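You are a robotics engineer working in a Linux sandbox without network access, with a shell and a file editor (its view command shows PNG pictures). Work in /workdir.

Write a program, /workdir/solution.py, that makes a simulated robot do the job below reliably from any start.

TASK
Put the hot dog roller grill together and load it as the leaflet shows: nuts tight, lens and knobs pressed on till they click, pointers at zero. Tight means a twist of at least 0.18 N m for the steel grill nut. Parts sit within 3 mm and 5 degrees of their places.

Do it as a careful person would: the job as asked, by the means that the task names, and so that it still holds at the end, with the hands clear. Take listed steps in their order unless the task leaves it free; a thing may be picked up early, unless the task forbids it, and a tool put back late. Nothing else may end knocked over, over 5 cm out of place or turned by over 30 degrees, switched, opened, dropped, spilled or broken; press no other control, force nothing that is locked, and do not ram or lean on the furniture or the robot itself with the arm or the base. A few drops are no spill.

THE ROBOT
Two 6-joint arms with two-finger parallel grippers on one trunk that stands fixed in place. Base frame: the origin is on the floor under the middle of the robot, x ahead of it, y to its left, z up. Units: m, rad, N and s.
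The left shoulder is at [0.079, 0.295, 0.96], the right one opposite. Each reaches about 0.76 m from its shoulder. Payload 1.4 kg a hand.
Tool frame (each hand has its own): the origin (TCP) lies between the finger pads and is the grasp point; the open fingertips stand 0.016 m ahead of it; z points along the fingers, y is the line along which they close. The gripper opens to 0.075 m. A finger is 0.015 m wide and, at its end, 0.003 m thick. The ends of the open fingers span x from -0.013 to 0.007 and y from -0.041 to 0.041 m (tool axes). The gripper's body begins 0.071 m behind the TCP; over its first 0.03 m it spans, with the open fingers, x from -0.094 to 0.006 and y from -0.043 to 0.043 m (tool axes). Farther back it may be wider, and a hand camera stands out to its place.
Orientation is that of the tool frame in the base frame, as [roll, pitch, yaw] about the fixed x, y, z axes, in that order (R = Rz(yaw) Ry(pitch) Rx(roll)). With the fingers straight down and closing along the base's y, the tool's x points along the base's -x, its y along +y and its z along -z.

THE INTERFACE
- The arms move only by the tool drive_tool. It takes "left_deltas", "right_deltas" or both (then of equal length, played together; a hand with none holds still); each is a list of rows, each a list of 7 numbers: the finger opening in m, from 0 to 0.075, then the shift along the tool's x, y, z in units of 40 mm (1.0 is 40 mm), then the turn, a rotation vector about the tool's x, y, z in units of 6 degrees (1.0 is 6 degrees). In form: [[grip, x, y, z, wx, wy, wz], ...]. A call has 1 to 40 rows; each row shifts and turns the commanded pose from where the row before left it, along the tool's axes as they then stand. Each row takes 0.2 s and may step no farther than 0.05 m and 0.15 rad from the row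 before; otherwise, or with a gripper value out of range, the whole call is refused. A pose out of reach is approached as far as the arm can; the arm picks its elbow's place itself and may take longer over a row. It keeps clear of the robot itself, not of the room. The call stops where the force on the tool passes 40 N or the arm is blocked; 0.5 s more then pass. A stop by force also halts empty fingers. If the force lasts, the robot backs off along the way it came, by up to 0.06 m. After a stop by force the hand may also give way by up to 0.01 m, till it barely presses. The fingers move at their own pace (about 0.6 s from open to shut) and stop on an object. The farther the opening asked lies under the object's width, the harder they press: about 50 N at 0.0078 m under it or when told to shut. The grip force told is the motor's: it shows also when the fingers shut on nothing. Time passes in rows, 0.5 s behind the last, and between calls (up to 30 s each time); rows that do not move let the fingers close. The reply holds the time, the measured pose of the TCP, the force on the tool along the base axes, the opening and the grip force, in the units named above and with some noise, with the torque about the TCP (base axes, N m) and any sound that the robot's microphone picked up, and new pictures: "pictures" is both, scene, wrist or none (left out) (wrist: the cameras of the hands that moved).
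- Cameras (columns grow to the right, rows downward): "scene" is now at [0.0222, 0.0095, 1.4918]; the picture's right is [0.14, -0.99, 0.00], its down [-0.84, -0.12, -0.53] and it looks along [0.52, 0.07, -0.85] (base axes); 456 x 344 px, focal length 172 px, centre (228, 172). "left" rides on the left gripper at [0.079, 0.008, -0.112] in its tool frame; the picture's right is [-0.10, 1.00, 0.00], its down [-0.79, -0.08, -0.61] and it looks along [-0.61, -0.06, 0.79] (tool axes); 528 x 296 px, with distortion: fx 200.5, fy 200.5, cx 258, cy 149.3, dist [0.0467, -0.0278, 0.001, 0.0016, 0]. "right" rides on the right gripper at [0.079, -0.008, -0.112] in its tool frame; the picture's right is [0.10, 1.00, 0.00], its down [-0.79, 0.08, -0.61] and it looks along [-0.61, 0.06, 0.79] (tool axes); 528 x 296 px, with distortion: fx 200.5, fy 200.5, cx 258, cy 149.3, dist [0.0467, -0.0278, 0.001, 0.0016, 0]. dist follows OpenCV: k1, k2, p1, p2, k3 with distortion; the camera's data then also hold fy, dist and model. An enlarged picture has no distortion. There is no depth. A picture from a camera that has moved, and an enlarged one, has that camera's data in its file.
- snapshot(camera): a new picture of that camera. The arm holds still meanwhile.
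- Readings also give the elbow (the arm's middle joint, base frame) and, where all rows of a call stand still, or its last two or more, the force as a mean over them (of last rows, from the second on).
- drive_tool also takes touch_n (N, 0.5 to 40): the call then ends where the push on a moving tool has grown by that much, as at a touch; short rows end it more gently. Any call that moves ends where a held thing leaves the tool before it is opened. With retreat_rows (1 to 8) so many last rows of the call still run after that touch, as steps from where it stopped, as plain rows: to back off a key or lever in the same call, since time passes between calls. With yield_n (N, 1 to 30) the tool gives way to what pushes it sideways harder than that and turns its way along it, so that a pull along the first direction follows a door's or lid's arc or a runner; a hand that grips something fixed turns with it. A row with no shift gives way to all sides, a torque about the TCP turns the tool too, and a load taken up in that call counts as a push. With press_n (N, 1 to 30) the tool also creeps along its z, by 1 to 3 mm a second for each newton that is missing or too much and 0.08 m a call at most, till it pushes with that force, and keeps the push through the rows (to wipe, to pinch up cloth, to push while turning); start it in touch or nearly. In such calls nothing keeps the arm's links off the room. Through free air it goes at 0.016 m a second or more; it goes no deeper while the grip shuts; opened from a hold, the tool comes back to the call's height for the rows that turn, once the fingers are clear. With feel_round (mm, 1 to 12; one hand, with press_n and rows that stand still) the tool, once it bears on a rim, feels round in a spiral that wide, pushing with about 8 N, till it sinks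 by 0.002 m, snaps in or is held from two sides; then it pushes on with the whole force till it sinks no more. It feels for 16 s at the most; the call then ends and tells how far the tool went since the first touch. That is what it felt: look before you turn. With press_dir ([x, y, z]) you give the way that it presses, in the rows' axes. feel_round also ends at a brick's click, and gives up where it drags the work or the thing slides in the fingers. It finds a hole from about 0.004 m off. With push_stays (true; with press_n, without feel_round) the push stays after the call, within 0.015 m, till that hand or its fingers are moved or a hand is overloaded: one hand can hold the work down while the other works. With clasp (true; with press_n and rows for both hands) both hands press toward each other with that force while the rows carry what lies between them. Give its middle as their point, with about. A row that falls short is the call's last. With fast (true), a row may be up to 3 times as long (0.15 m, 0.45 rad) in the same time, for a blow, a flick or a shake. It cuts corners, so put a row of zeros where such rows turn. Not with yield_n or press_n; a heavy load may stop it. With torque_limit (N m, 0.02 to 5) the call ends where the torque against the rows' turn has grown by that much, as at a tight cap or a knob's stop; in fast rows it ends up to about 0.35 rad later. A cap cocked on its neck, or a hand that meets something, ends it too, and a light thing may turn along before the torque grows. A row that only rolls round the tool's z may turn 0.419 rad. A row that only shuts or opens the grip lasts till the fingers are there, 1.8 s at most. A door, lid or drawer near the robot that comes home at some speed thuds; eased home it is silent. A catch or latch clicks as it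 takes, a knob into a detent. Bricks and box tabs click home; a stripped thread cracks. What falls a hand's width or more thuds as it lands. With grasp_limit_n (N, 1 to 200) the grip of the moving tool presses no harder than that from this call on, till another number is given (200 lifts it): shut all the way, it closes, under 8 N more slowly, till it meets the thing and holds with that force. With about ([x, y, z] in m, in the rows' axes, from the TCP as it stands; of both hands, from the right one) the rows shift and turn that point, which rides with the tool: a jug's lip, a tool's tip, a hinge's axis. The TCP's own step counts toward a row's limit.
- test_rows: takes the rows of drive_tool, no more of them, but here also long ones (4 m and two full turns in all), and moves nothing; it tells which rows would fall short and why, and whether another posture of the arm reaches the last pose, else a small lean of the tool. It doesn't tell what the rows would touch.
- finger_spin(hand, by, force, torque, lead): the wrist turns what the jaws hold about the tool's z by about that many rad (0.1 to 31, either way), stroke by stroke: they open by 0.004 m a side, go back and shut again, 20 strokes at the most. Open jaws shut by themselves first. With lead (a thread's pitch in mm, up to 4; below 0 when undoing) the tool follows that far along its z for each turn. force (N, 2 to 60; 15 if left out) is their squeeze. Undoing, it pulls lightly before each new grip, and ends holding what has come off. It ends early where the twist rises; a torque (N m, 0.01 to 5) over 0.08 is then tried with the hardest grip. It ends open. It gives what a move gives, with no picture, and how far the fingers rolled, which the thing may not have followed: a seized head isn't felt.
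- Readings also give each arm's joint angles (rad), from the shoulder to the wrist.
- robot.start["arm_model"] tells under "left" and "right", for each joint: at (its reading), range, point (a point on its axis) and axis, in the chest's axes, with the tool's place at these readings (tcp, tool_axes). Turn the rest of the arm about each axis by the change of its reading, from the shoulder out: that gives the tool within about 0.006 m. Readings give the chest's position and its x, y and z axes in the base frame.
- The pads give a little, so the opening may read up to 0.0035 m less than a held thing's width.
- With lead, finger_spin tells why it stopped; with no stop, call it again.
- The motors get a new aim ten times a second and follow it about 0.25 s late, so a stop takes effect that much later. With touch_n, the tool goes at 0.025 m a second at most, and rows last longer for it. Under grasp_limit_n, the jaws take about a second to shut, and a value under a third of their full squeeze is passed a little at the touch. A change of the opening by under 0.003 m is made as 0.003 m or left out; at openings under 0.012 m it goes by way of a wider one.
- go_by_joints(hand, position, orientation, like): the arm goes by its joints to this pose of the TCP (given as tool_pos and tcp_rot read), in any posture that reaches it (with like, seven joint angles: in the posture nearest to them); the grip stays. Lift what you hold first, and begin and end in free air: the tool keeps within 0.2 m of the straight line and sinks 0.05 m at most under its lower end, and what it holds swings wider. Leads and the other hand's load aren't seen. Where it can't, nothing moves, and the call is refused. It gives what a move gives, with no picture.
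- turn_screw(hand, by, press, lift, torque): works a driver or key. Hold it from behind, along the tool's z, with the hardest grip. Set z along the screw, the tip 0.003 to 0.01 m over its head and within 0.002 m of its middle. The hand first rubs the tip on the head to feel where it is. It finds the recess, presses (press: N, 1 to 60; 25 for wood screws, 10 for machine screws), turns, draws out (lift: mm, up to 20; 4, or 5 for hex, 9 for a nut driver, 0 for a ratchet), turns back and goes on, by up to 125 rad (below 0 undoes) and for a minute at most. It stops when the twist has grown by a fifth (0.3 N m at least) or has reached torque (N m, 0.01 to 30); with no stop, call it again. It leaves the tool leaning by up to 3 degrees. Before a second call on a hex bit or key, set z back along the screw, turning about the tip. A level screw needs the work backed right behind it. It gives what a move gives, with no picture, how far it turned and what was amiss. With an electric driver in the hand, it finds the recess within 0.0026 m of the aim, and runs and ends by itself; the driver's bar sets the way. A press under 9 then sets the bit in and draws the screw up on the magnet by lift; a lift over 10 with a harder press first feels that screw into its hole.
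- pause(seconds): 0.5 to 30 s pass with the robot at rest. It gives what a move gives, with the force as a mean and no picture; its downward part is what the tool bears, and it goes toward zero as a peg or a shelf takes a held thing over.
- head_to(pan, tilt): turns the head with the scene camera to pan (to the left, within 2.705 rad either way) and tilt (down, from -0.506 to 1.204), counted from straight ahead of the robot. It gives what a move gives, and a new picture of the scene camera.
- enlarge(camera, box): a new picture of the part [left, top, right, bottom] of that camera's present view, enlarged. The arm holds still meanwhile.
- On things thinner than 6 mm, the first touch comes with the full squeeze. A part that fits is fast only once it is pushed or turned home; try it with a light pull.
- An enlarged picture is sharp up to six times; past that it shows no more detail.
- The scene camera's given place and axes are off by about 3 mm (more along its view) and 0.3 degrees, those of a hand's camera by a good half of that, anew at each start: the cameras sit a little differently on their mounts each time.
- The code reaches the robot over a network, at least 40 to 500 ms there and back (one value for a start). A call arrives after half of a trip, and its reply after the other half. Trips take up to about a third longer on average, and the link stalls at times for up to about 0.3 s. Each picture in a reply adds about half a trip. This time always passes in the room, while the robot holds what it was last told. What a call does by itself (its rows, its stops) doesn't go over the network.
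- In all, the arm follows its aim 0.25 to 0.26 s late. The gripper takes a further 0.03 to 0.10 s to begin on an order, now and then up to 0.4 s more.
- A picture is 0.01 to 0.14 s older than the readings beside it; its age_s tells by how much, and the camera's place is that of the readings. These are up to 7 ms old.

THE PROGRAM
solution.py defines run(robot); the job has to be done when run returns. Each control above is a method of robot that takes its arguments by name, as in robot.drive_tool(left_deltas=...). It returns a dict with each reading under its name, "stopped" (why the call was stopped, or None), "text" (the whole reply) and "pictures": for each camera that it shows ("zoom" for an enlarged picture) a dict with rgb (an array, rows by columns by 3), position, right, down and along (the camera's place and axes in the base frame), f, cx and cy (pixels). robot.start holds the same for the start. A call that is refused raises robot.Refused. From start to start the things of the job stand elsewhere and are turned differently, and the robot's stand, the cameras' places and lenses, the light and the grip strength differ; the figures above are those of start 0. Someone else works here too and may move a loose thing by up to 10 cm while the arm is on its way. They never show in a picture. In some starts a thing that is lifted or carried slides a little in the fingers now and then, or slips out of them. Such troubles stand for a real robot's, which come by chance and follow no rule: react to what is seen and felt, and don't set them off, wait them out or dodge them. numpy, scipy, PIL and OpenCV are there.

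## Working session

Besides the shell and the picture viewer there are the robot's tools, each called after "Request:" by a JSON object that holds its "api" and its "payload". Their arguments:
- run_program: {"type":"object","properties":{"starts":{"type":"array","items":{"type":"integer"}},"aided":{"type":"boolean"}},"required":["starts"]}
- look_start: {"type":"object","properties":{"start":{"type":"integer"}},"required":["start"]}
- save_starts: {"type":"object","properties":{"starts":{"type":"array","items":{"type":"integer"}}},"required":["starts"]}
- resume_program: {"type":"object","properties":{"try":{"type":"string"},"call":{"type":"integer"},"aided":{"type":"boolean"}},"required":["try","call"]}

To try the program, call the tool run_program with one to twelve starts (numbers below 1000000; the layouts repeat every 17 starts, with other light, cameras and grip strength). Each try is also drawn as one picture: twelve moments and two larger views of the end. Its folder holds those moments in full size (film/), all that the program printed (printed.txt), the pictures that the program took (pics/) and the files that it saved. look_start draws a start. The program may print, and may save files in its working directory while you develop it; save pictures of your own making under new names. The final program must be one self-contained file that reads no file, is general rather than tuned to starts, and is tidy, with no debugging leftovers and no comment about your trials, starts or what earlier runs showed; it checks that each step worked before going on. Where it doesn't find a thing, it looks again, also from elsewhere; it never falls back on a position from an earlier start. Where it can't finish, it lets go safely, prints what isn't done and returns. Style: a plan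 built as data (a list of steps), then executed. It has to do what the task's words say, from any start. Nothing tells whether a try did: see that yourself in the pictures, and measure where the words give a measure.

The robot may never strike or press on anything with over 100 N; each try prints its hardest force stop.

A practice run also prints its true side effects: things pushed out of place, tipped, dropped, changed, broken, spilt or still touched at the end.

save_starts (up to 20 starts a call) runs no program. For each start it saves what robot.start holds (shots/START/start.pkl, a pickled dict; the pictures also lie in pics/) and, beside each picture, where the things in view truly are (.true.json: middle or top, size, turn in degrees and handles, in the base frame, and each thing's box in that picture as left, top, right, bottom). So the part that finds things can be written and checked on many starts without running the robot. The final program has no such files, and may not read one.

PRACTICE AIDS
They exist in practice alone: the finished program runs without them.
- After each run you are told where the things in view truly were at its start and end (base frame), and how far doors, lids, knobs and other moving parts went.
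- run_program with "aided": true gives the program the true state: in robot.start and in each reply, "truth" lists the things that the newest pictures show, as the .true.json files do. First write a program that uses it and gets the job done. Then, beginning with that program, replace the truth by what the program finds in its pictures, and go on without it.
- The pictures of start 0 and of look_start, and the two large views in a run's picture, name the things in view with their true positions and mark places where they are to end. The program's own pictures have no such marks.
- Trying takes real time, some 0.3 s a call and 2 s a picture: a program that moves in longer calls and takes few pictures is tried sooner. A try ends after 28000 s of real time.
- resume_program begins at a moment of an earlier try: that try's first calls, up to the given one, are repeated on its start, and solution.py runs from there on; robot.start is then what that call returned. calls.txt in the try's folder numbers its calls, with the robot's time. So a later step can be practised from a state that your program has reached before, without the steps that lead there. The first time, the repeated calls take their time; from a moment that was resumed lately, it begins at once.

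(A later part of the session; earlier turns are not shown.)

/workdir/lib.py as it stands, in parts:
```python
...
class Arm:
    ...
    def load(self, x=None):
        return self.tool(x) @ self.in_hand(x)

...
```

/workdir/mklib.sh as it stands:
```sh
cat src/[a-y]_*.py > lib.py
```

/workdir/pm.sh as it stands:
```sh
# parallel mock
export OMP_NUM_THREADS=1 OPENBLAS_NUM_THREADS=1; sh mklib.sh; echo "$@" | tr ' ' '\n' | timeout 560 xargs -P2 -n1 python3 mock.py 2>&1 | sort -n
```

```bash
cd /workdir && cat mock.py mock_more.py exp/rec.py exp/common.py
```

```text
"""kinematic stand-in: python3 mock.py START[:seed] ...  (runs the plan with perfect tracking and perfect sight)"""
import sys,os,pickle,json,glob,time,numpy as np,types
os.makedirs('/tmp/mock%d'%os.getpid(),exist_ok=True); os.chdir('/tmp/mock%d'%os.getpid())
S=types.ModuleType('sol'); sys.modules['sol']=S; exec(compile(open('/workdir/lib.py').read(),'lib.py','exec'),S.__dict__)
globals().update({k:v for k,v in S.__dict__.items() if not k.startswith('__')})
class Robot:
    class Refused(Exception): pass
    def __init__(s,n):
        s.start=pickle.load(open(f'/workdir/shots/{n}/start.pkl','rb')); s.state={k:v for k,v in s.start.items() if k!='pictures'}; s.state.update(stopped=None,text='',pictures={}); s.job=None; s.worst=(1,'')
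        s.T={h:pose(Rotation.from_euler('xyz',s.start[h+'_tcp_rot']).as_matrix(),s.start[h+'_tool_pos']) for h in SIDES}
    def drive_tool(s,**k):
        for h in SIDES:
            for r in k.get(h+'_deltas',[]):
                d=np.array(r[1:])*np.repeat((0.04,6*DEG),3); assert norm(d[:3])<=0.05 and norm(d[3:])<=0.15,d
                s.T[h]=s.T[h]@nudged(np.eye(4),d); s.state['t']+=0.2; t=s.job.thing
                s.state.update({h+'_tool_pos':s.T[h][:3,3].copy(),h+'_tcp_rot':Rotation.from_matrix(s.T[h][:3,:3]).as_euler('xyz'),h+'_gripper_width':r[0] or (t.kind.width*MM if t else 0),h+'_contact_force':np.zeros(3),h+'_moment':np.array([0,0,0.3]),h+'_gripper_force':50,'heard':'snap'})
        s.state['t']+=0.7; return dict(s.state)
    def enlarge(s,**k): s.state['t']+=0.3; return dict(stopped=None,text='',pictures={'zoom':dict(s.start['pictures'][k['camera']],dist=None)})
def scene_of(n,seed):
    tr=json.load(open(f'/workdir/shots/{n}/pics/000_scene.true.json'))['things']
    g=[t for t in tr if t['name']=='roller grill'][0]; G=at(*g['centre'][:2],0.74)@turn(EZ,(g['yaw']+90)*DEG)
    sc=Scene(G); K={'pan':PAN,'roller':ROLLER,'cover':COVER,'guard':GUARD,'wiener':WIENER,'nut':NUT,'knob':KNOB}
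    for t in tr:
        k=K.get(t['name'].split()[-1])
        if k:
            T=at(*t['centre'][:2],0.74+k.rest*MM)@turn(EZ,(t['yaw']+90*(k in(COVER,KNOB)))*DEG); sc.things.append(Thing(k,T,spread(1,1)))
            if k.stand: sc.fixtures.append((k.stand,T))
    for k,x,y in ((LENS,-.17,0),(KNOB,-.19,-.06),(NUT,-.16,-.12)): sc.things.append(Thing(k,G@at(x,y)@turn(EZ,n*1.3),spread(1,1)))
    if seed:
        for t in sc.things:
            if t.kind in (PAN,COVER):
                for _ in range(200):
                    T=nudged(t.T,np.r_[RNG.uniform(-.04,.04,2),0,0,0,RNG.uniform(-1.57,1.57)])
                    if sc.room(t,T[None],0.01)[0]>0.008: t.T=T; break
    return sc
def survey(self):
    for arm in self.arms: arm.swing([PARKED],0.035)
    self.scene=scene_of(START,SEED)
def observe(self,shape,place,views,*a,**k): return Fit(place(self.x),np.eye(6)*1e-8,0.8,100)
def find_again(self,t):
    for _ in range(20):
        T=nudged(t.T,np.r_[RNG.normal(size=2)*0.005,0,0,0,RNG.normal()*6*DEG])
        if self.scene.room(t,T[None],0.005)[0]>0: t.T=T; break
    return True
Job.survey=survey; Arm.observe=observe; Job.find_again=find_again; Arm.give=lambda s,q,w=None:np.zeros(6); S.locate=lambda shape,T,*a,**k:Fit(T,np.eye(6)*1e-8,0.8,100)
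LINE=[]
def tr(name,f):
    g=getattr(Job,name)
    def h(self,p,*a): LINE.append(f(self,p)); return g(self,p,*a)
    setattr(Job,name,h)
def show(job,T): L=inv(job.scene.grill)@T; return f'({L[0,3]*1e3:.0f},{L[1,3]*1e3:.0f},{heading(L)/DEG%180:.0f})'
tr('pick',lambda j,g:f'{g.arm.side[0]}{g.cost:.0f}'); tr('pull',lambda j,p:f'PULL{"top" if p.push else ""}{show(j,p.thing.T)*VERB}{show(j,p.end)*VERB}'); tr('relay',lambda j,r:f'RELAY{show(j,r.tool@inv(r.first.hold))*VERB}')
VERB=int(os.environ.get('VERB',0)); ONLY=os.environ.get('ONLY','').split(',')
if __name__=='__main__':
    for a in sys.argv[1:]:
        START,SEED=(list(map(int,a.split(':')))+[0])[:2]; RNG=np.random.default_rng(START*100+SEED); robot=Robot(START); robot.job=job=Job(robot); job.survey(); LINE.clear(); t0=time.process_time(); last=None
        job.persist=lambda name,action,*args:action(*args)
        for step in make_plan():
            home=job.scene.grill@at(*np.multiply(step.place[:3],MM))@turn(EZ,step.place[3]*DEG)
            if step.kind is not last: LINE.append('|'+step.kind.name.split()[-1][:3]); last=step.kind
            try:
                if not any(w in step.name for w in ONLY): raise KeyError
                carry_out(job,step)
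            except (Trouble,KeyError) as e:
                if isinstance(e,Trouble): LINE.append(f'**FAIL {e} {show(job,job.scene.loose(step.kind)[0].T)}**')
                t=job.scene.loose(step.kind)[0]; t.T,t.placed=home,True
                for arm in job.arms: arm.held=None
        print(a,' '.join(LINE),f't {robot.state["t"]:.0f} cpu {time.process_time()-t0:.0f}',flush=True)
S.refind=lambda job,thing:None
S.which=lambda r:START
S.hsnap=lambda *a:None
_d=Robot.drive_tool
def drive_tool(s,**k):
    r=_d(s,**k); r['left_gripper_force']=r['right_gripper_force']=50; return r
Robot.drive_tool=drive_tool; Robot.shut=0.04
import pickle, time, os
np.set_printoptions(precision=2,suppress=True,linewidth=200)
U=np.array([1e3]*3+[57.3]*3)
LOG=[]
def log(*a):
    with open('trace.txt','a') as f: print(*a,file=f)
def F(v,d=1): return '['+' '.join(f'{x:.{d}f}' for x in np.ravel(v))+']'
class Rec:
    def __init__(s,robot):
        s.r=robot; s.start=robot.start; s.Refused=robot.Refused; s.f=open('log.pkl','wb'); s.n=0; s.dump('start',{},robot.start); s.t=0; s.job=None; s.base=0; LOG.append(s)
    def dump(s,name,k,r):
        d={a:b for a,b in r.items() if a!='pictures'}
        d['pictures']={c:{a:b for a,b in p.items() if a!='rgb'} for c,p in r.get('pictures',{}).items()}
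        pickle.dump((s.n,name,k,d),s.f); s.f.flush()
    def __getattr__(s,name):
        if name.startswith('__'): raise AttributeError(name)
        def call(**k):
            r=getattr(s.r,name)(**k); s.n+=1; s.dump(name,k,r); s.t=r.get('t',s.t)
            if r.get('stopped'): log(f'#{s.n} STOPPED',r['stopped'])
            if r.get('heard'): log(f'#{s.n} HEARD',r['heard'])
            return r
        return call
def N(): return f'#{LOG[0].n}'
def overlay(view,shape,T,screens,name):
    im=cv2.resize(view.rgb[:,:,::-1],None,fx=1.5,fy=1.5,interpolation=cv2.INTER_CUBIC)
    P=view.visible(shape,T,screens,5)[0]
    for u,v in (view.project(apply(T,P))+0.5)*1.5-0.5: cv2.circle(im,(int(round(u*4)),int(round(v*4))),3,(0,255,0),-1,cv2.LINE_AA,2)
    cv2.putText(im,name,(3,14),0,.5,(255,255,0),1); cv2.imwrite(f'o_{name.split()[0]}.jpg',im,[cv2.IMWRITE_JPEG_QUALITY,88])
def shape_name(shape): return 'grill' if shape is GRILL else next((k.name.split()[-1] for k in KINDS if k.shape is shape),'fingers')
_locate=locate
LAST={}
def locate(shape,prior,cov,views,screens=(),**k):
    fit=_locate(shape,prior,cov,views,screens,**k); LAST.update(fit=fit,prior=prior,T=fit.T.copy(),views=[(v,v.camera.copy()) for v in views]); return fit
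_observe=Arm.observe
def observe(self,shape,place,views,slack,screens=(),*a,**k):
    tool=self.tool(); t0=time.process_time(); r=_observe(self,shape,place,views,slack,screens,*a,**k); fit=LAST['fit']
    name=f'{LOG[0].n:04d}_{shape_name(shape)}'
    for i,(v,cam) in enumerate(LAST['views']):
        keep=v.camera; v.camera=cam; overlay(v,shape,LAST['T'],screens,name+'b'*i+f' {fit.share:.2f}'); v.camera=keep
    log(N(),'SEE',self.side[0],shape_name(shape),'ok' if r else 'FAIL',f'share {fit.share:.2f} n {fit.count} off',F(offset(LAST['prior'],LAST['T'])*U),'sd',F(np.sqrt(np.diag(fit.covariance))*U,2),'tool',F(offset(tool,self.tool())*U),f'{time.process_time()-t0:.1f}s')
    return r
Arm.observe=observe
_move=Arm.move
def move(self,T,*a,**k):
    way=offset(self.tool(),T); r=_move(self,T,*a,**k)
    log(N(),'  mv',self.side[0],'way',F((way*U)[:3],0),'miss',F(offset(self.tool(),T)*U),'lead',F((self.lead*U)[:3],0),'F',F(self.force),'M',F(self.moment,2),f'w {self.width*1e3:.1f}'+(' push '+F(k['push']) if 'push' in k else ''))
    return r
Arm.move=move
_swing=Arm.swing
def swing(self,path,*a,**k):
    _swing(self,path,*a,**k); log(N(),' swing',self.side[0],'q',F(self.q/DEG,0),'miss',F(offset(self.reading,self.aim)*U),f't {LOG[0].t:.0f}')
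Arm.swing=swing
_jaws=Arm.jaws
def jaws(self,o,**k):
    tool=self.tool(); _jaws(self,o,**k); log(N(),' jaws',self.side[0],f'{o*1e3:.1f} -> {self.width*1e3:.1f} f {self.reply[self.side+"_gripper_force"]:.0f} moved',F(offset(tool,self.tool())*U),'F',F(self.force))
Arm.jaws=jaws
def H(job,x,y,z,yaw=0): return job.scene.grill@at(x*MM,y*MM,z*MM)@turn(EZ,yaw*DEG)
def show(job,T): L=inv(job.scene.grill)@T; return F(L[:3,3]*1e3)+f' yaw {heading(L)/DEG:.1f}'
def say(*a): print(*a); log(N(),'==',*a)
def dump_state(job,name):
    pickle.dump(dict(grill=job.scene.grill,fixtures=[(next((k.name for k in KINDS if k.stand is s),None),T) for s,T in job.scene.fixtures[2:]],things=[(t.kind.name,t.T,t.doubt,t.placed) for t in job.scene.things],fix=job.head.fix,
        arms=[dict({k:getattr(a,k) for k in ('x','P','aim','q','lash','lead','opening','grip','calibrated','mount','reading')},held=job.scene.things.index(a.held) if a.held else None) for a in job.arms]),open(name,'wb'))

def checkpoint(job,name): dump_state(job,f'state_{LOG[0].n+getattr(LOG[0],"base",0)}_{name}.pkl')
def restore(robot,path):
    st=pickle.load(open(path,'rb')); now=robot.start; s0=int(path.split('_start')[1].split('/')[0]); robot.base=int(path.split('state_')[1].split('_')[0])
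    first=pickle.load(open(os.path.dirname(path)+'/first.pkl','rb')); robot.start=first; job=Job(robot); robot.start=now
    K={k.name:k for k in KINDS}; sc=job.scene=Scene(st['grill']); sc.fixtures+=[(K[n].stand,T) for n,T in st['fixtures']]; sc.things=[Thing(K[n],*r) for n,*r in st['things']]
    job.head.fix=st['fix']; job.head.wide.camera=job.head.wide.camera@st['fix']
    for a,d in zip(job.arms,st['arms']):
        held=d.pop('held'); a.__dict__.update(d); a.held=None if held is None else sc.things[held]
        x,P=a.x.copy(),a.P.copy(); a.note(now); a.x,a.P=x,P
    pickle.dump(first,open('first.pkl','wb')); return job
def begin(robot):
    pickle.dump(robot.start,open('first.pkl','wb')); return Job(robot)
def which(robot):
    import glob
    for f in glob.glob('/workdir/shots/*/start.pkl'):
        s=pickle.load(open(f,'rb'))
        if norm(np.subtract(s['left_tool_pos'],robot.start['left_tool_pos']))+norm(s['pictures']['scene']['position']-np.array(robot.start['pictures']['scene']['position']))<0.0015: return int(f.split('/')[-2])
def snap(job,arm,name,pts):
    v=arm.view(pts); cv2.imwrite(f'z_{LOG[0].n:04d}_{name}.jpg',v.rgb[:,:,::-1]); return v
def hsnap(job,name,pts):
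    v=job.head.view(pts); cv2.imwrite(f'z_{LOG[0].n:04d}_{name}.jpg',v.rgb[:,:,::-1]); return v
def traced(cls,name,before=None,after=None):
    f=getattr(cls,name)
    def g(self,*a,**k):
        if before: log(N(),'>>',name,before(self,*a,**k))
        r=f(self,*a,**k)
        if after: log(N(),'<<',name,after(self,r,*a,**k))
        return r
    setattr(cls,name,g)
def tilt(T): return np.arccos(-T[2,2])/DEG
traced(Job,'pick',lambda j,g,*a:f'{g.thing.kind.name} {g.arm.side} cost {g.cost:.1f} hold {F(g.hold[:3,3]*1e3,0)} tilt {tilt(g.hold):.0f} lean {lean(g.tool):.0f} '+show(j,g.thing.T))
traced(Job,'pull',lambda j,p:f'{p.thing.kind.name} {p.arm.side} cost {p.cost:.1f} tilt {tilt(p.start):.0f} push {p.push} '+show(j,p.thing.T)+' way '+F(p.way*1e3,0)+' to '+show(j,p.end),lambda j,r,p:show(j,p.thing.T))
traced(Job,'relay',lambda j,r:f'{r.first.thing.kind.name} {r.first.arm.side}->{r.second.arm.side} cost {r.cost:.1f} to '+show(j,r.tool@inv(r.first.hold)))
traced(Job,'find_again',None,lambda j,r,t:f'{t.kind.name} {r} '+show(j,t.T))
traced(Job,'lower',None,lambda j,r,arm,*a:f'{r} '+show(j,arm.load()))
traced(Job,'recover',lambda j:'')
_check=Job.check
def check(self,arm,thing,home):
    r=_check(self,arm,thing,home); fit=LAST['fit']; v,cam=LAST['views'][0]; overlay(v,thing.kind.shape,fit.T,self.screens(arm,[thing]),f'{LOG[0].n:04d}_check {fit.share:.2f}')
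    log(N(),'<< check',thing.kind.name,f'share {fit.share:.2f} n {fit.count} off',F(offset(LAST['prior'],fit.T)*U),'sd',F(np.sqrt(np.diag(fit.covariance))*U,2)); return r
Job.check=check
_follow=Arm.follow
def follow(self,poses,*a,**k):
    r=_follow(self,poses,*a,**k); log(N(),'  fo',self.side[0],len(poses),'miss',F(r*U),'F',F(self.force),'M',F(self.moment,2),f'w {self.width*1e3:.1f} f {self.squeeze:.0f}'); return r
Arm.follow=follow
def go(job,steps):
    for step in steps:
        checkpoint(job,step.name.replace(' ','_')); log(N(),'== STEP',step.name,f't {LOG[0].t:.0f} cpu {time.process_time():.0f}')
        r=carry_out(job,step)
        if r: print(step.name,F(r,2) if isinstance(r,list) else r)
    for a in job.arms: job.travel(a,PARKED)
    checkpoint(job,'end'); hsnap(job,'end',padded(H(job,0,0,60)[:3,3],0.16))
```

```bash
cd /workdir && time ONLY=pan,cover VERB=1 sh pm.sh 0 1 2 3 4 5 6 7 8 9 10 11 12 13 14 15 16 | cut -c1-330
```

```text
0 |pan RELAY(125,-352,165) r5 r6 |rol |cov l8 PULL(198,303,147)(178,263,164) l9 |nut |len |kno |gua |wie t 176 cpu 8
1 |pan RELAY(140,-358,15) r6 r5 |rol |cov l6 PULL(190,352,87)(103,390,62) l10 |nut |len |kno |gua |wie t 183 cpu 7
2 |pan PULL(139,-322,36)(78,-349,46) PULL(77,-351,43)(63,-330,54) l9 |rol |cov l4 **FAIL no hand gets hold of the axle cover (190,236,170)** |nut |len |kno |gua |wie t 115 cpu 18
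3 |pan RELAY(109,-304,0) r6 r5 |rol |cov l7 PULL(204,382,167)(174,320,176) PULL(173,315,176)(165,297,172) PULL(165,297,168)(163,316,172) PULL(158,312,173)(152,328,1) PULL(150,324,176)(144,340,4) PULL(147,340,8)(142,324,0) PULL(143,316,1)(136,301,173) PULL(138,302,175)(129,288,167) PULL(128,283,155)(130,302,159) PULL(134,308,162)
4 |pan r8 |rol |cov PULL(69,315,90)(83,328,108) l11 PULL(162,318,91)(126,295,128) PULL(129,292,135)(122,288,146) RELAY(-59,242,45) l4 r5 |nut |len |kno |gua |wie t 210 cpu 27
5 |pan r5 |rol |cov r3 PULL(225,371,62)(159,389,53) r4 |nut |len |kno |gua |wie t 134 cpu 9
6 |pan r6 |rol |cov PULL(110,324,88)(91,328,60) l5 PULL(218,300,83)(228,301,71) **FAIL no hand gets hold of the axle cover (227,293,66)** |nut |len |kno |gua |wie t 133 cpu 22
7 |pan r5 |rol |cov l6 PULL(174,377,107)(99,319,132) l9 |nut |len |kno |gua |wie t 152 cpu 4
8 |pan r7 |rol |cov RELAY(-7,338,74) l26 l3 **FAIL no hand gets hold of the axle cover (204,259,94)** |nut |len |kno |gua |wie t 127 cpu 12
9 |pan RELAY(103,-335,165) r3 r5 |rol |cov l10 PULL(161,353,113)(136,318,150) l8 |nut |len |kno |gua |wie t 177 cpu 10
10 |pan r7 |rol |cov l4 l8 |nut |len |kno |gua |wie t 137 cpu 2
11 |pan r5 |rol |cov l10 PULL(141,329,89)(105,352,52) l9 |nut |len |kno |gua |wie t 151 cpu 4
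12 |pan RELAY(108,-315,75) r4 r9 |rol |cov l6 PULL(182,398,133)(171,357,170) l8 |nut |len |kno |gua |wie t 183 cpu 10
13 |pan RELAY(154,-345,15) r4 r5 |rol |cov l7 PULL(195,372,95)(104,397,70) l11 |nut |len |kno |gua |wie t 183 cpu 9
14 |pan RELAY(117,-302,0) r5 r6 |rol |cov PULL(150,329,102)(172,354,139) l10 PULL(75,265,94)(83,273,104) RELAY(-90,224,60) l10 r6 |nut |len |kno |gua |wie t 227 cpu 27
15 |pan r5 |rol |cov RELAY(84,388,55) r5 r3 **FAIL no hand gets hold of the axle cover (239,227,174)** |nut |len |kno |gua |wie t 108 cpu 5
16 |pan RELAY(132,-302,0) r7 r6 |rol |cov l11 PULL(168,340,63)(153,370,26) l8 |nut |len |kno |gua |wie t 181 cpu 11
real	2m17.487s
user	4m21.491s
sys	0m4.207s
```

```bash
cd /workdir && cat topview.py | head -40 && python3 topview.py 2 3 6 8 15 14
```

```text
import sys,json,numpy as np,cv2
from lib import *
def scene_of(n):
    tr=json.load(open(f'/workdir/shots/{n}/pics/000_scene.true.json'))['things']
    g=[t for t in tr if t['name']=='roller grill'][0]; G=at(*g['centre'][:2],0.74)@turn(EZ,(g['yaw']+90)*DEG)
    sc=Scene(G); K={'pan':PAN,'roller':ROLLER,'cover':COVER,'guard':GUARD,'wiener':WIENER,'nut':NUT,'knob':KNOB}
    for t in tr:
        k=K.get(t['name'].split()[-1])
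        if k:
            T=at(*t['centre'][:2],0.74+k.rest*MM)@turn(EZ,(t['yaw']+90*(k in(COVER,KNOB)))*DEG); sc.things.append(Thing(k,T))
            if k.stand: sc.fixtures.append((k.stand,T))
    return sc
def top(sc,title='',s=430,extra=()):
    im=np.full((int(.95*s),int(1.5*s),3),255,np.uint8); c=sc.grill[1,3]
    P=lambda p:(int((c+.75-p[1])*s),int((.95-p[0])*s))
    for side in SIDES:
        for r,col in((.53,(200,200,200)),(.655,(0,200,0)),(.76,(0,0,255))): cv2.circle(im,P(shoulder(side)),int(r*s),col,1,cv2.LINE_AA)
        cv2.circle(im,P(shoulder(side)),4,(0,0,0),-1)
    for sh,T in sc.solids():
        for co in sh.corners[:(1 if sh is GRILL else 9)]:
            cv2.polylines(im,[cv2.convexHull(np.array([P(p) for p in apply(T,co)]))],True,(0,0,0) if any(sh is k.shape for k in KINDS) else (200,120,0),1,cv2.LINE_AA)
    for pts,col in extra: cv2.polylines(im,[np.array([P(p) for p in pts])],False,col,1,cv2.LINE_AA)
    cv2.putText(im,title,(5,18),0,.6,(0,0,0),1); return im
if __name__=='__main__':
    ims=[top(scene_of(int(a)),a) for a in sys.argv[1:]]
    while len(ims)%3: ims.append(ims[0]*0)
    cv2.imwrite('v/top.png',np.vstack([np.hstack(ims[i:i+3]) for i in range(0,len(ims),3)]))Traceback (most recent call last):
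  File "/workdir/topview.py", line 25, in <module>
    ims=[top(scene_of(int(a)),a) for a in sys.argv[1:]]
             ~~~~~~~~^^^^^^^^
  File "/workdir/topview.py", line 10, in scene_of
    T=at(*t['centre'][:2],0.74+k.rest*MM)@turn(EZ,(t['yaw']+90*(k in(COVER,KNOB)))*DEG); sc.things.append(Thing(k,T))
                                                                                                          ~~~~~^^^^^
TypeError: Thing.__init__() missing 1 required positional argument: 'doubt'
```

```bash
cd /workdir && cat src/c_kit.py src/e_kinematics.py
```

```text
# ---------------------------------------------------------------- the kit (mm; x away from the user, y to the left)

BED_X, DECK_Z, WALL_Z, AXLE_Z = 26.5, 45, 85, 76
SLOT_XS = BED_X + 30 * np.arange(-2, 3)
STUD_Y, STUD_Z, PIN_X = 112, 111, 55
SHAFT_X, SHAFT_Y, SHAFT_Z, LAMP_Z = -87.5, 55, 57, 54
BRACKET_X, BRACKET_Z = -59.5, 75
COVER_HEIGHT = 12


def grill_shape():
    s = Shape()
    r = 4
    x, y, heights = 107.5 - r, 132 - r, (6 + r, DECK_Z - r)
    s.solid([(i * (x + a * r), j * (y + b * r), z + k * c * r)
             for i in SIGNS for j in SIGNS for z, k in zip(heights, (-1, 1))
             for a, b, c in ((1, 0, 0), (0, 1, 0), (0, 0, 1), (.7, .7, 0), (.7, 0, .7), (0, .7, .7))])
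    for i, z in itertools.product(SIGNS, heights):
        s.outline((i * x, -y, z), (i * x, y, z), r).outline((-x, i * y, z), (x, i * y, z), r)
    for i, j in itertools.product(SIGNS, SIGNS):
        s.outline((i * x, j * y, heights[0]), (i * x, j * y, heights[1]), r)
    lamp = (SHAFT_X, 0, DECK_Z), (SHAFT_X, 0, LAMP_Z)
    s.rod(*lamp, 5).ring(lamp[0], 5).ring(lamp[1], 5)
    for j in SIGNS:
        a, b = BED_X + j * 67, BED_X + j * 71
        s.box((a, b), (-85, 85), (DECK_Z, 50), False)
        s.line((a, -85, 50), (b, -85, 50), (b, 85, 50), (a, 85, 50), (a, -85, 50))
        a, b = BED_X - 76, BED_X + 76
        s.box((a, b), (j * 104.1, j * 132), (DECK_Z, WALL_Z - 0.3))
        s.box((a, b), (j * 90, j * 104.1), (DECK_Z, 72), False)
        s.line((a, j * 90, 72), (a, j * 90, DECK_Z), (b, j * 90, DECK_Z), (b, j * 90, 72))
        for k in range(-3, 3):
            p, q = max(BED_X + 30 * k + 4.6, a), min(BED_X + 30 * k + 25.4, b)
            tooth = [(p, 72), (p, 80), (p + 3, WALL_Z), (q - 3, WALL_Z), (q, 80), (q, 72)]
            face = [(u, j * 90, w) for u, w in tooth]
            s.prism(face, (0, j * 14, 0), False).line(*face, *[(q + 9.2, j * 90, 72)] * (k < 2))
            for u, w in tooth[2:4]:
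                s.line((u, j * 90, w), (u, j * 104, w))
        for u, top in ((BED_X, STUD_Z), (BED_X - PIN_X, 95), (BED_X + PIN_X, 95)):
            s.rod((u, j * STUD_Y, WALL_Z), (u, j * STUD_Y, top - 1), 3).ring((u, j * STUD_Y, top), 2)
        foot, neck, top = ((SHAFT_X, j * SHAFT_Y, z) for z in (DECK_Z, SHAFT_Z - 1, SHAFT_Z))
        s.rod(foot, neck, 4).ring(neck, 4).ring(top, 3)
        s.box((BRACKET_X - 6.7, BRACKET_X + 6.7), (j * 80.2, j * 95.8), (DECK_Z, BRACKET_Z - 0.2))
        s.line(*[(BRACKET_X + u, j * v, BRACKET_Z - 0.2) for u, v in ((-2.7, 80), (-2.7, 91), (2.7, 91), (2.7, 80))])
    return s


def pan_shape():
    s = Shape().box((-85, 85), (-64, 64), (0, 2), False)
    for j in SIGNS:
        s.box((-84, 84), (j * 63.5, j * 65), (1, 16), False).box((j * 84.5, j * 86), (-63, 63), (1, 16), False)
        for inward, z in ((0, 0.7), (0, 16), (1.5, 2.2)):
            s.line((-81, j * (65 - inward), z), (81, j * (65 - inward), z))
            s.line((j * (86 - inward), -60, z), (j * (86 - inward), 60, z))
    return s


def roller_shape():
    s = Shape().rod((-87.3, 0, 0), (87.3, 0, 0), 10.9)
    for j in SIGNS:
        s.rod((j * 88.3, 0, 0), (j * 102, 0, 0), 3.95)
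        for x, radius in ((87.3, 10.9), (88.3, 9.9), (102, 3.95), (103, 2.95)):
            s.ring((j * x, 0, 0), radius, EX)
    return s


def cover_shape():
    s = Shape().box((-76, 76), (-20, 20), (0, COVER_HEIGHT))
    for x in (-PIN_X, 0, PIN_X):
        s.ring((x, 0, COVER_HEIGHT), 3.5)
    return s


def nut_shape():
    s = Shape().outline((0, 0, 6.2), (0, 0, 16.8), 14.6).drum((0, 0, 6.2), (0, 0, 18), 14.3, 14)
    s.rod((0, 0, 0), (0, 0, 6.2), 8.3)
    for z, radius in ((0, 8.3), (6.2, 14.6), (18, 14), (18, 3.25)):
        s.ring((0, 0, z), radius)
    return s


def lens_shape():
    s = Shape().rod((0, 0, 0), (0, 0, 9), 10.8).ring((0, 0, 0), 10.8).ball((0, 0, 9), 10.8, EZ)
    return s.drum((0, 0, 9), (0, 0, 15), 10.3, 8.5).drum((0, 0, 15), (0, 0, 19), 8.5, 3)


def knob_shape():
    s = Shape().rod((0, 0, 0.7), (0, 0, 10.5), 14.6).rod((0, 0, 10.5), (0, 0, 19.7), 14.15)
    s.drum((0, 0, 19.7), (0, 0, 21.7), 14.15, 12.2)
    for z, radius in ((0.7, 14.6), (19.7, 14.15), (21.7, 12.2)):
        s.ring((0, 0, z), radius)
    return s.line(*[(x, y, 22.1) for x, y in ((2, 1.4), (12.1, 1.4), (12.1, -1.4), (2, -1.4), (2, 1.4))])


def guard_shape():
    return Shape().box((-90, 90), (-2, 2), (0, 66)).box((-90, 90), (-2.9, 2.9), (66, 76))


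def wiener_shape():
    s = Shape().rod((-65, 0, 0), (65, 0, 0), 9.9)
    for j in SIGNS:
        s.ball((j * 65, 0, 0), 9.9, j * EX).drum((j * 65, 0, 0), (j * 73, 0, 0), 9.5, 5)
    return s


def leaflet_shape():
    """The leaflet on its stand and the wall behind it, in the grill's frame."""
    s = Shape().prism([(122, -215, 0), (122, -215, 82), (247, -215, 355), (290, -215, 355), (290, -215, 0)],
                      (0, 430, 0), False)
    return s.box((280, 330), (-900, 900), (0, 600), False)


def neighbours_shape():
    """The room left to whatever stands beside the work, in the grill's frame."""
    return Shape().box((-250, 300), (515, 900), (0, 110), False).box((-250, 300), (-900, -510), (0, 170), False)


def rack_shape():
    """The piece of the rack under one roller, in the roller's frame."""
    s = Shape()
    for j in SIGNS:
        s.box((j * 89, j * 104), (-25, 25), (-20, 1), False)
    return s


def tray_shape():
    """The piece of the tray under one wiener, in the wiener's frame."""
    return Shape().box((-85, 85), (-25, 25), (-16, -10), False)


def holder_shape():
    return Shape().box((-56, 56), (-19, 19), (-4, 18), False)


# ---------------------------------------------------------------- the hand (mm, in the tool frame)

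TIP_Z = 16
FINGER_CUTS = [(TIP_Z, -6.5, 3.0), (5, -15, 4.6), (-5, -23, 6.2), (-20, -37, 11), (-40, -58, 19), (-56, -94, 23),
               (-72, -94, 25)]  # height, back edge, thickness


def hand_shape(opening):
    s, half = Shape(), opening / MM / 2
    for j, piece in itertools.product(SIGNS, zip(FINGER_CUTS, FINGER_CUTS[1:])):
        s.solid([(x, j * (half + y), z) for z, back, thick in piece for x in (back, 7) for y in (0, thick)])
    return s.box((-94, 7), (-43, 43), (-88, -68), False).drum((-43.7, 0, -88), (-43.7, 0, -200), 30)


def finger_outlines(opening):
    """The outlines of the fingers as the hand's camera sees them."""
    s, half = Shape(), opening / MM / 2
    outer = [(7, 17.3, -35), (7, 10.85, -20), (7, 5.9, -5), (7, 4.5, 5), (7, 2.5, TIP_Z)]
    inner = [(7, 0, TIP_Z), (-4.6, 0, TIP_Z), (-11.8, 0, 8), (-18.4, 0, 0), (-24.6, 0, -10), (-35.1, 0, -25)]
    for j in SIGNS:
        s.line(*[(x, j * (half + y), z) for x, y, z in outer + inner])
    return s


def finger_points(opening):
    """Points all over the lower part of the fingers."""
    heights, backs, thicks = np.array(FINGER_CUTS[::-1], float).T
    z, u, v, j = grid((16, 13, 10, 7, 3, -1, -6, -12, -19, -27, -36), np.linspace(0, 1, 5), (0, 1), SIGNS)
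    x = 7 + u * (np.interp(z, heights, backs) - 7)
    return np.c_[x, j * (opening / MM / 2 + v * np.interp(z, heights, thicks)), z] * MM


def body_points(opening):
    """Points on the rest of the hand: the roots of the fingers, the body, the camera and the wrist."""
    root = opening / MM / 2 + 22
    parts = [grid(np.linspace(-70, 7, 6), np.linspace(-root, root, 5), [-48]),
             grid(np.linspace(-94, 7, 7), np.linspace(-1, 1, 7) * max(45, root), (-66, -100)),
             grid((20, 40, 60), (-15, 15), [-105]), grid((70, 94), (-22, 0, 22), (-99, -128)),
             grid((-78, -44, -10), (-34, 0, 34), (-130, -165, -200))]
    return np.concatenate([np.c_[tuple(p)] for p in parts]) * MM


# ---------------------------------------------------------------- kinematics of the arms

SIDES = {"left": 1, "right": -1}
SHOULDER = np.array([0.06, 0.3, 0.96])
HUB, UPPER_ARM, FOREARM, WRIST, PALM, ASIDE, ELBOW_ZERO = 0.02, 0.264, 0.2523, 0.074, 0.1664, 0.0437, 0.2404
JOINT_MIN = np.array([-1.5, -1.535, 0.035, -1.535, 0.035, -2.059])
JOINT_MAX = np.array([1.9, 2.059, 3.054, 1.535, 3.106, 2.059])
JOINT_STIFFNESS = np.array([80, 80, 80, 10, 10, 10.0])
PARKED = np.array([-1.0, -0.3, 2.0, 1.4, 1.57, 0])
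RAISED = np.array([-0.6, -0.5, 1.3, 0.6, 1.57, 0])
READY = np.array([0, 0.0, 1.75, 0.95, 1.57, 0])
CHEST = Shape().box((-90, 90), (-385, 385), (860, 895), False)
FINGERS_DOWN = turn(EY, np.pi)


def shoulder(side):
    return SHOULDER * (1, SIDES[side], 1)


def links(side, q):
    """The poses of the elbow, the wrist and the tool."""
    s, q = SIDES[side], np.moveaxis(np.asarray(q, float), -1, 0)
    elbow = at(*shoulder(side)) @ turn(EZ, -s * q[0]) @ at(x=HUB) @ turn(EY, q[1]) @ at(z=UPPER_ARM)
    wrist = elbow @ turn(EY, q[2] - ELBOW_ZERO) @ at(z=FOREARM) @ turn(EY, q[3] + ELBOW_ZERO)
    tool = wrist @ at(z=WRIST) @ turn(EX, s * (np.pi / 2 - q[4])) @ turn(EZ, -s * q[5]) @ at(ASIDE, 0, PALM)
    return elbow, wrist, tool


def forward(side, q):
    return links(side, q)[2]


def inverse(side, T):
    """The joint angles for a pose of the tool, and how far (m) it lies inside the arm's range."""
    s, R = SIDES[side], T[..., :3, :3]
    w = T[..., :3, 3] - R @ (ASIDE, 0, PALM) - shoulder(side)
    swing = np.arctan2(w[..., 1], w[..., 0])
    local = turn(EZ, -swing) @ pose(R)
    pitch = np.arctan2(local[..., 0, 2], local[..., 2, 2]) % (2 * np.pi)
    lean = -np.arcsin(np.clip(local[..., 1, 2], -1, 1))
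    roll = heading(turn(EX, -lean) @ turn(EY, -pitch) @ local)
    out, up = norm(w[..., :2]) - HUB - WRIST * np.sin(pitch), w[..., 2] - WRIST * np.cos(pitch)
    span = np.hypot(out, up)
    bend = np.arccos(np.clip((span ** 2 - UPPER_ARM ** 2 - FOREARM ** 2) / (2 * UPPER_ARM * FOREARM), -1, 1))
    upper = np.arctan2(out, up) - np.arctan2(FOREARM * np.sin(bend), UPPER_ARM + FOREARM * np.cos(bend))
    q = np.stack([-s * swing, upper, bend + ELBOW_ZERO, pitch - upper - bend - ELBOW_ZERO, np.pi / 2 - s * lean,
                  -s * roll], axis=-1)
    to_limits = np.minimum(q - JOINT_MIN, JOINT_MAX - q).min(axis=-1)
    return q, np.minimum(UPPER_ARM + FOREARM - span, 0.1 * to_limits)


def jacobian(side, q):
    return offset(forward(side, q), forward(side, q + 1e-6 * np.eye(6))).T / 1e-6


def pinch(point, yaw, tilt, depth):
    """Poses of the tool with its fingers level on both sides of a point and their lowest corner depth below it.

    The fingers point down and, by tilt, toward yaw; the camera is on the other side. In mm and degrees.
    """
    tilt = np.asarray(tilt) * DEG
    reach = TIP_Z - (depth - 7 * np.abs(np.sin(tilt))) / np.cos(tilt)
    return (at(*[np.asarray(c) * MM for c in point]) @ turn(EZ, np.asarray(yaw) * DEG) @ FINGERS_DOWN
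            @ turn(EY, -tilt) @ at(z=-reach * MM))


def arm_shape(side, q, opening=0.075):
    """The bulk of an arm, in the base frame."""
    elbow, wrist, tool = links(side, q)
    joints = np.array([shoulder(side) - 0.03 * EZ, shoulder(side), elbow[:3, 3], wrist[:3, 3],
                       apply(tool, (-ASIDE, 0, -0.14))]) / MM
    s = Shape().add(hand_shape(opening).drum((0, 0, -115), (100, 0, -115), 30), tool)
    for a, b in zip(joints, joints[1:]):
        s.drum(a - 25 * unit(b - a), b + 25 * unit(b - a), 50)
    return s
```

```bash
cd /workdir && sed -i 's/Thing(k,T))/Thing(k,T,None))/' topview.py && python3 topview.py 2 3 6 8 15 14
```

```text
(no output)
```

View /workdir/v/top.png

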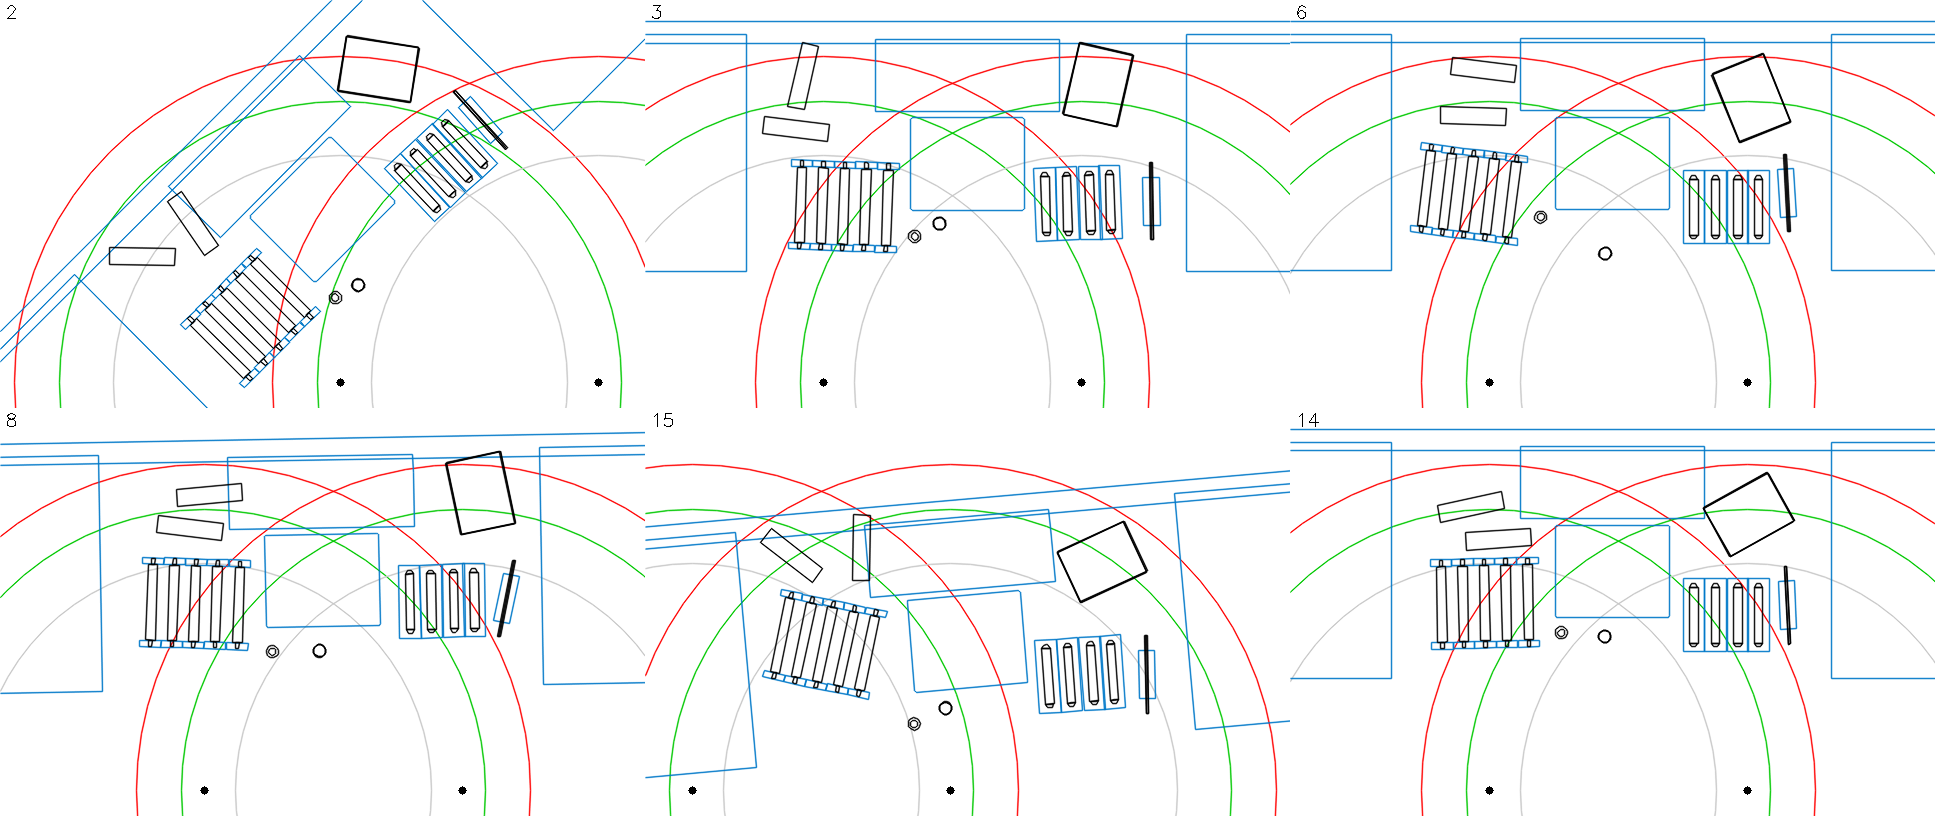

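```bash
cd /workdir && python3 - <<'E'
import json
for n in (0,2,8,15):
    tr=json.load(open(f'shots/{n}/pics/000_scene.true.json'))
    print(n,[ (t['name'],t.get('centre'),t.get('size'),t.get('yaw')) for t in tr['things'] if not any(w in t['name'] for w in ('roller ','wiener','steel r')) or 'grill' in t['name']][:14])
E
ls runs/016_start7/pics | head -20; ls runs/016_start7/pics | wc -l
```

```text
0 [('roller grill', [0.57, 0.015, 0.795], [0.264, 0.215, 0.111], -90.0), ('black drip pan', [0.71, -0.352, 0.748], [0.172, 0.13, 0.016], -79.0), ('grill roller', [0.462, 0.427, 0.76], [0.206, 0.022, 0.022], 2.0), ('grill roller', [0.463, 0.377, 0.76], [0.206, 0.022, 0.022], 2.0), ('grill roller', [0.465, 0.327, 0.76], [0.206, 0.022, 0.022], 2.0), ('grill roller', [0.467, 0.277, 0.76], [0.206, 0.022, 0.022], 2.0), ('grill roller', [0.468, 0.226, 0.76], [0.206, 0.022, 0.022], 2.0), ('axle cover', [0.644, 0.315, 0.746], [0.04, 0.152, 0.012], -6.0), ('axle cover', [0.768, 0.318, 0.746], [0.04, 0.152, 0.012], 57.0), ('splash guard', [0.475, -0.403, 0.782], [0.18, 0.006, 0.076], -7.0), ('steel grill nut', [0.425, 0.138, 0.749], [0.03, 0.03, 0.018], -26.0), ('grill knob', [0.367, 0.066, 0.751], [0.03, 0.03, 0.022], -109.0)]
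2 [('roller grill', [0.463, 0.343, 0.795], [0.264, 0.215, 0.111], -45.0), ('black drip pan', [0.789, 0.213, 0.748], [0.172, 0.13, 0.016], 81.0), ('grill roller', [0.139, 0.581, 0.76], [0.206, 0.022, 0.022], 45.0), ('grill roller', [0.175, 0.546, 0.76], [0.206, 0.022, 0.022], 45.0), ('grill roller', [0.21, 0.511, 0.76], [0.206, 0.022, 0.022], 45.0), ('grill roller', [0.246, 0.476, 0.76], [0.206, 0.022, 0.022], 45.0), ('grill roller', [0.282, 0.44, 0.76], [0.206, 0.022, 0.022], 45.0), ('axle cover', [0.354, 0.762, 0.746], [0.04, 0.152, 0.012], 179.0), ('axle cover', [0.43, 0.644, 0.746], [0.04, 0.152, 0.012], 125.0), ('splash guard', [0.671, -0.024, 0.782], [0.18, 0.006, 0.076], 42.0), ('steel grill nut', [0.258, 0.313, 0.749], [0.03, 0.03, 0.018], 66.0), ('grill knob', [0.287, 0.26, 0.751], [0.03, 0.03, 0.022], 93.0)]
8 [('roller grill', [0.549, 0.026, 0.795], [0.264, 0.215, 0.111], -89.0), ('black drip pan', [0.752, -0.342, 0.748], [0.172, 0.13, 0.016], -168.0), ('grill roller', [0.498, 0.423, 0.76], [0.206, 0.022, 0.022], -2.0), ('grill roller', [0.497, 0.373, 0.76], [0.206, 0.022, 0.022], -2.0), ('grill roller', [0.495, 0.323, 0.76], [0.206, 0.022, 0.022], -2.0), ('grill roller', [0.494, 0.273, 0.76], [0.206, 0.022, 0.022], -2.0), ('grill roller', [0.492, 0.221, 0.76], [0.206, 0.022, 0.022], -2.0), ('axle cover', [0.671, 0.334, 0.746], [0.04, 0.152, 0.012], -7.0), ('axle cover', [0.748, 0.289, 0.746], [0.04, 0.152, 0.012], -175.0), ('splash guard', [0.507, -0.402, 0.782], [0.18, 0.006, 0.076], -11.0), ('steel grill nut', [0.383, 0.143, 0.749], [0.03, 0.03, 0.018], -79.0), ('grill knob', [0.385, 0.033, 0.751], [0.03, 0.03, 0.022], 146.0)]
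15 [('roller grill', [0.407, -0.34, 0.795], [0.264, 0.215, 0.111], -85.0), ('black drip pan', [0.592, -0.653, 0.748], [0.172, 0.13, 0.016], -65.0), ('grill roller', [0.421, 0.09, 0.76], [0.206, 0.022, 0.022], -12.0), ('grill roller', [0.41, 0.041, 0.76], [0.206, 0.022, 0.022], -12.0), ('grill roller', [0.4, -0.008, 0.76], [0.206, 0.022, 0.022], -12.0), ('grill roller', [0.39, -0.057, 0.76], [0.206, 0.022, 0.022], -12.0), ('grill roller', [0.38, -0.107, 0.76], [0.206, 0.022, 0.022], -12.0), ('axle cover', [0.625, -0.093, 0.746], [0.04, 0.152, 0.012], 89.0), ('axle cover', [0.607, 0.069, 0.746], [0.04, 0.152, 0.012], 142.0), ('splash guard', [0.33, -0.757, 0.782], [0.18, 0.006, 0.076], 1.0), ('steel grill nut', [0.215, -0.216, 0.749], [0.03, 0.03, 0.018], -155.0), ('grill knob', [0.252, -0.289, 0.751], [0.03, 0.03, 0.022], -101.0)]
000_left.json
000_left.png
000_right.json
000_right.png
000_scene.json
000_scene.png
004_scene.json
004_scene.png
005_zoom.json
005_zoom.png
006_zoom.json
006_zoom.png
007_zoom.json
007_zoom.png
008_zoom.json
008_zoom.png
009_zoom.json
009_zoom.png
010_zoom.json
010_zoom.png
94
```

```bash
cd /workdir && ls runs | tr '\n' ' '; python3 - <<'E'
import cv2,numpy as np
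ims=[cv2.resize(cv2.imread(f'shots/{n}/pics/000_scene.png'),None,fx=2,fy=2,interpolation=cv2.INTER_CUBIC)[:460] for n in (2,15,8,5)]
cv2.imwrite('v/a.png',np.vstack([np.hstack(ims[:2]),np.hstack(ims[2:])]))
E
```

```text
001_start0 003_start0 004_start0 005_start5 006_start10 007_start0 007_start14 007_start7 008_start16 008_start4 008_start9 009_start0 009_start11 009_start6 010_start0 010_start6 011_start0 012_start0 012_start1 012_start10 012_start12 012_start13 012_start15 012_start2 012_start3 012_start5 012_start6 012_start7 013_start7 014_start7 015_start3 015_start7 015_start9 016_start10 016_start11 016_start7 
```

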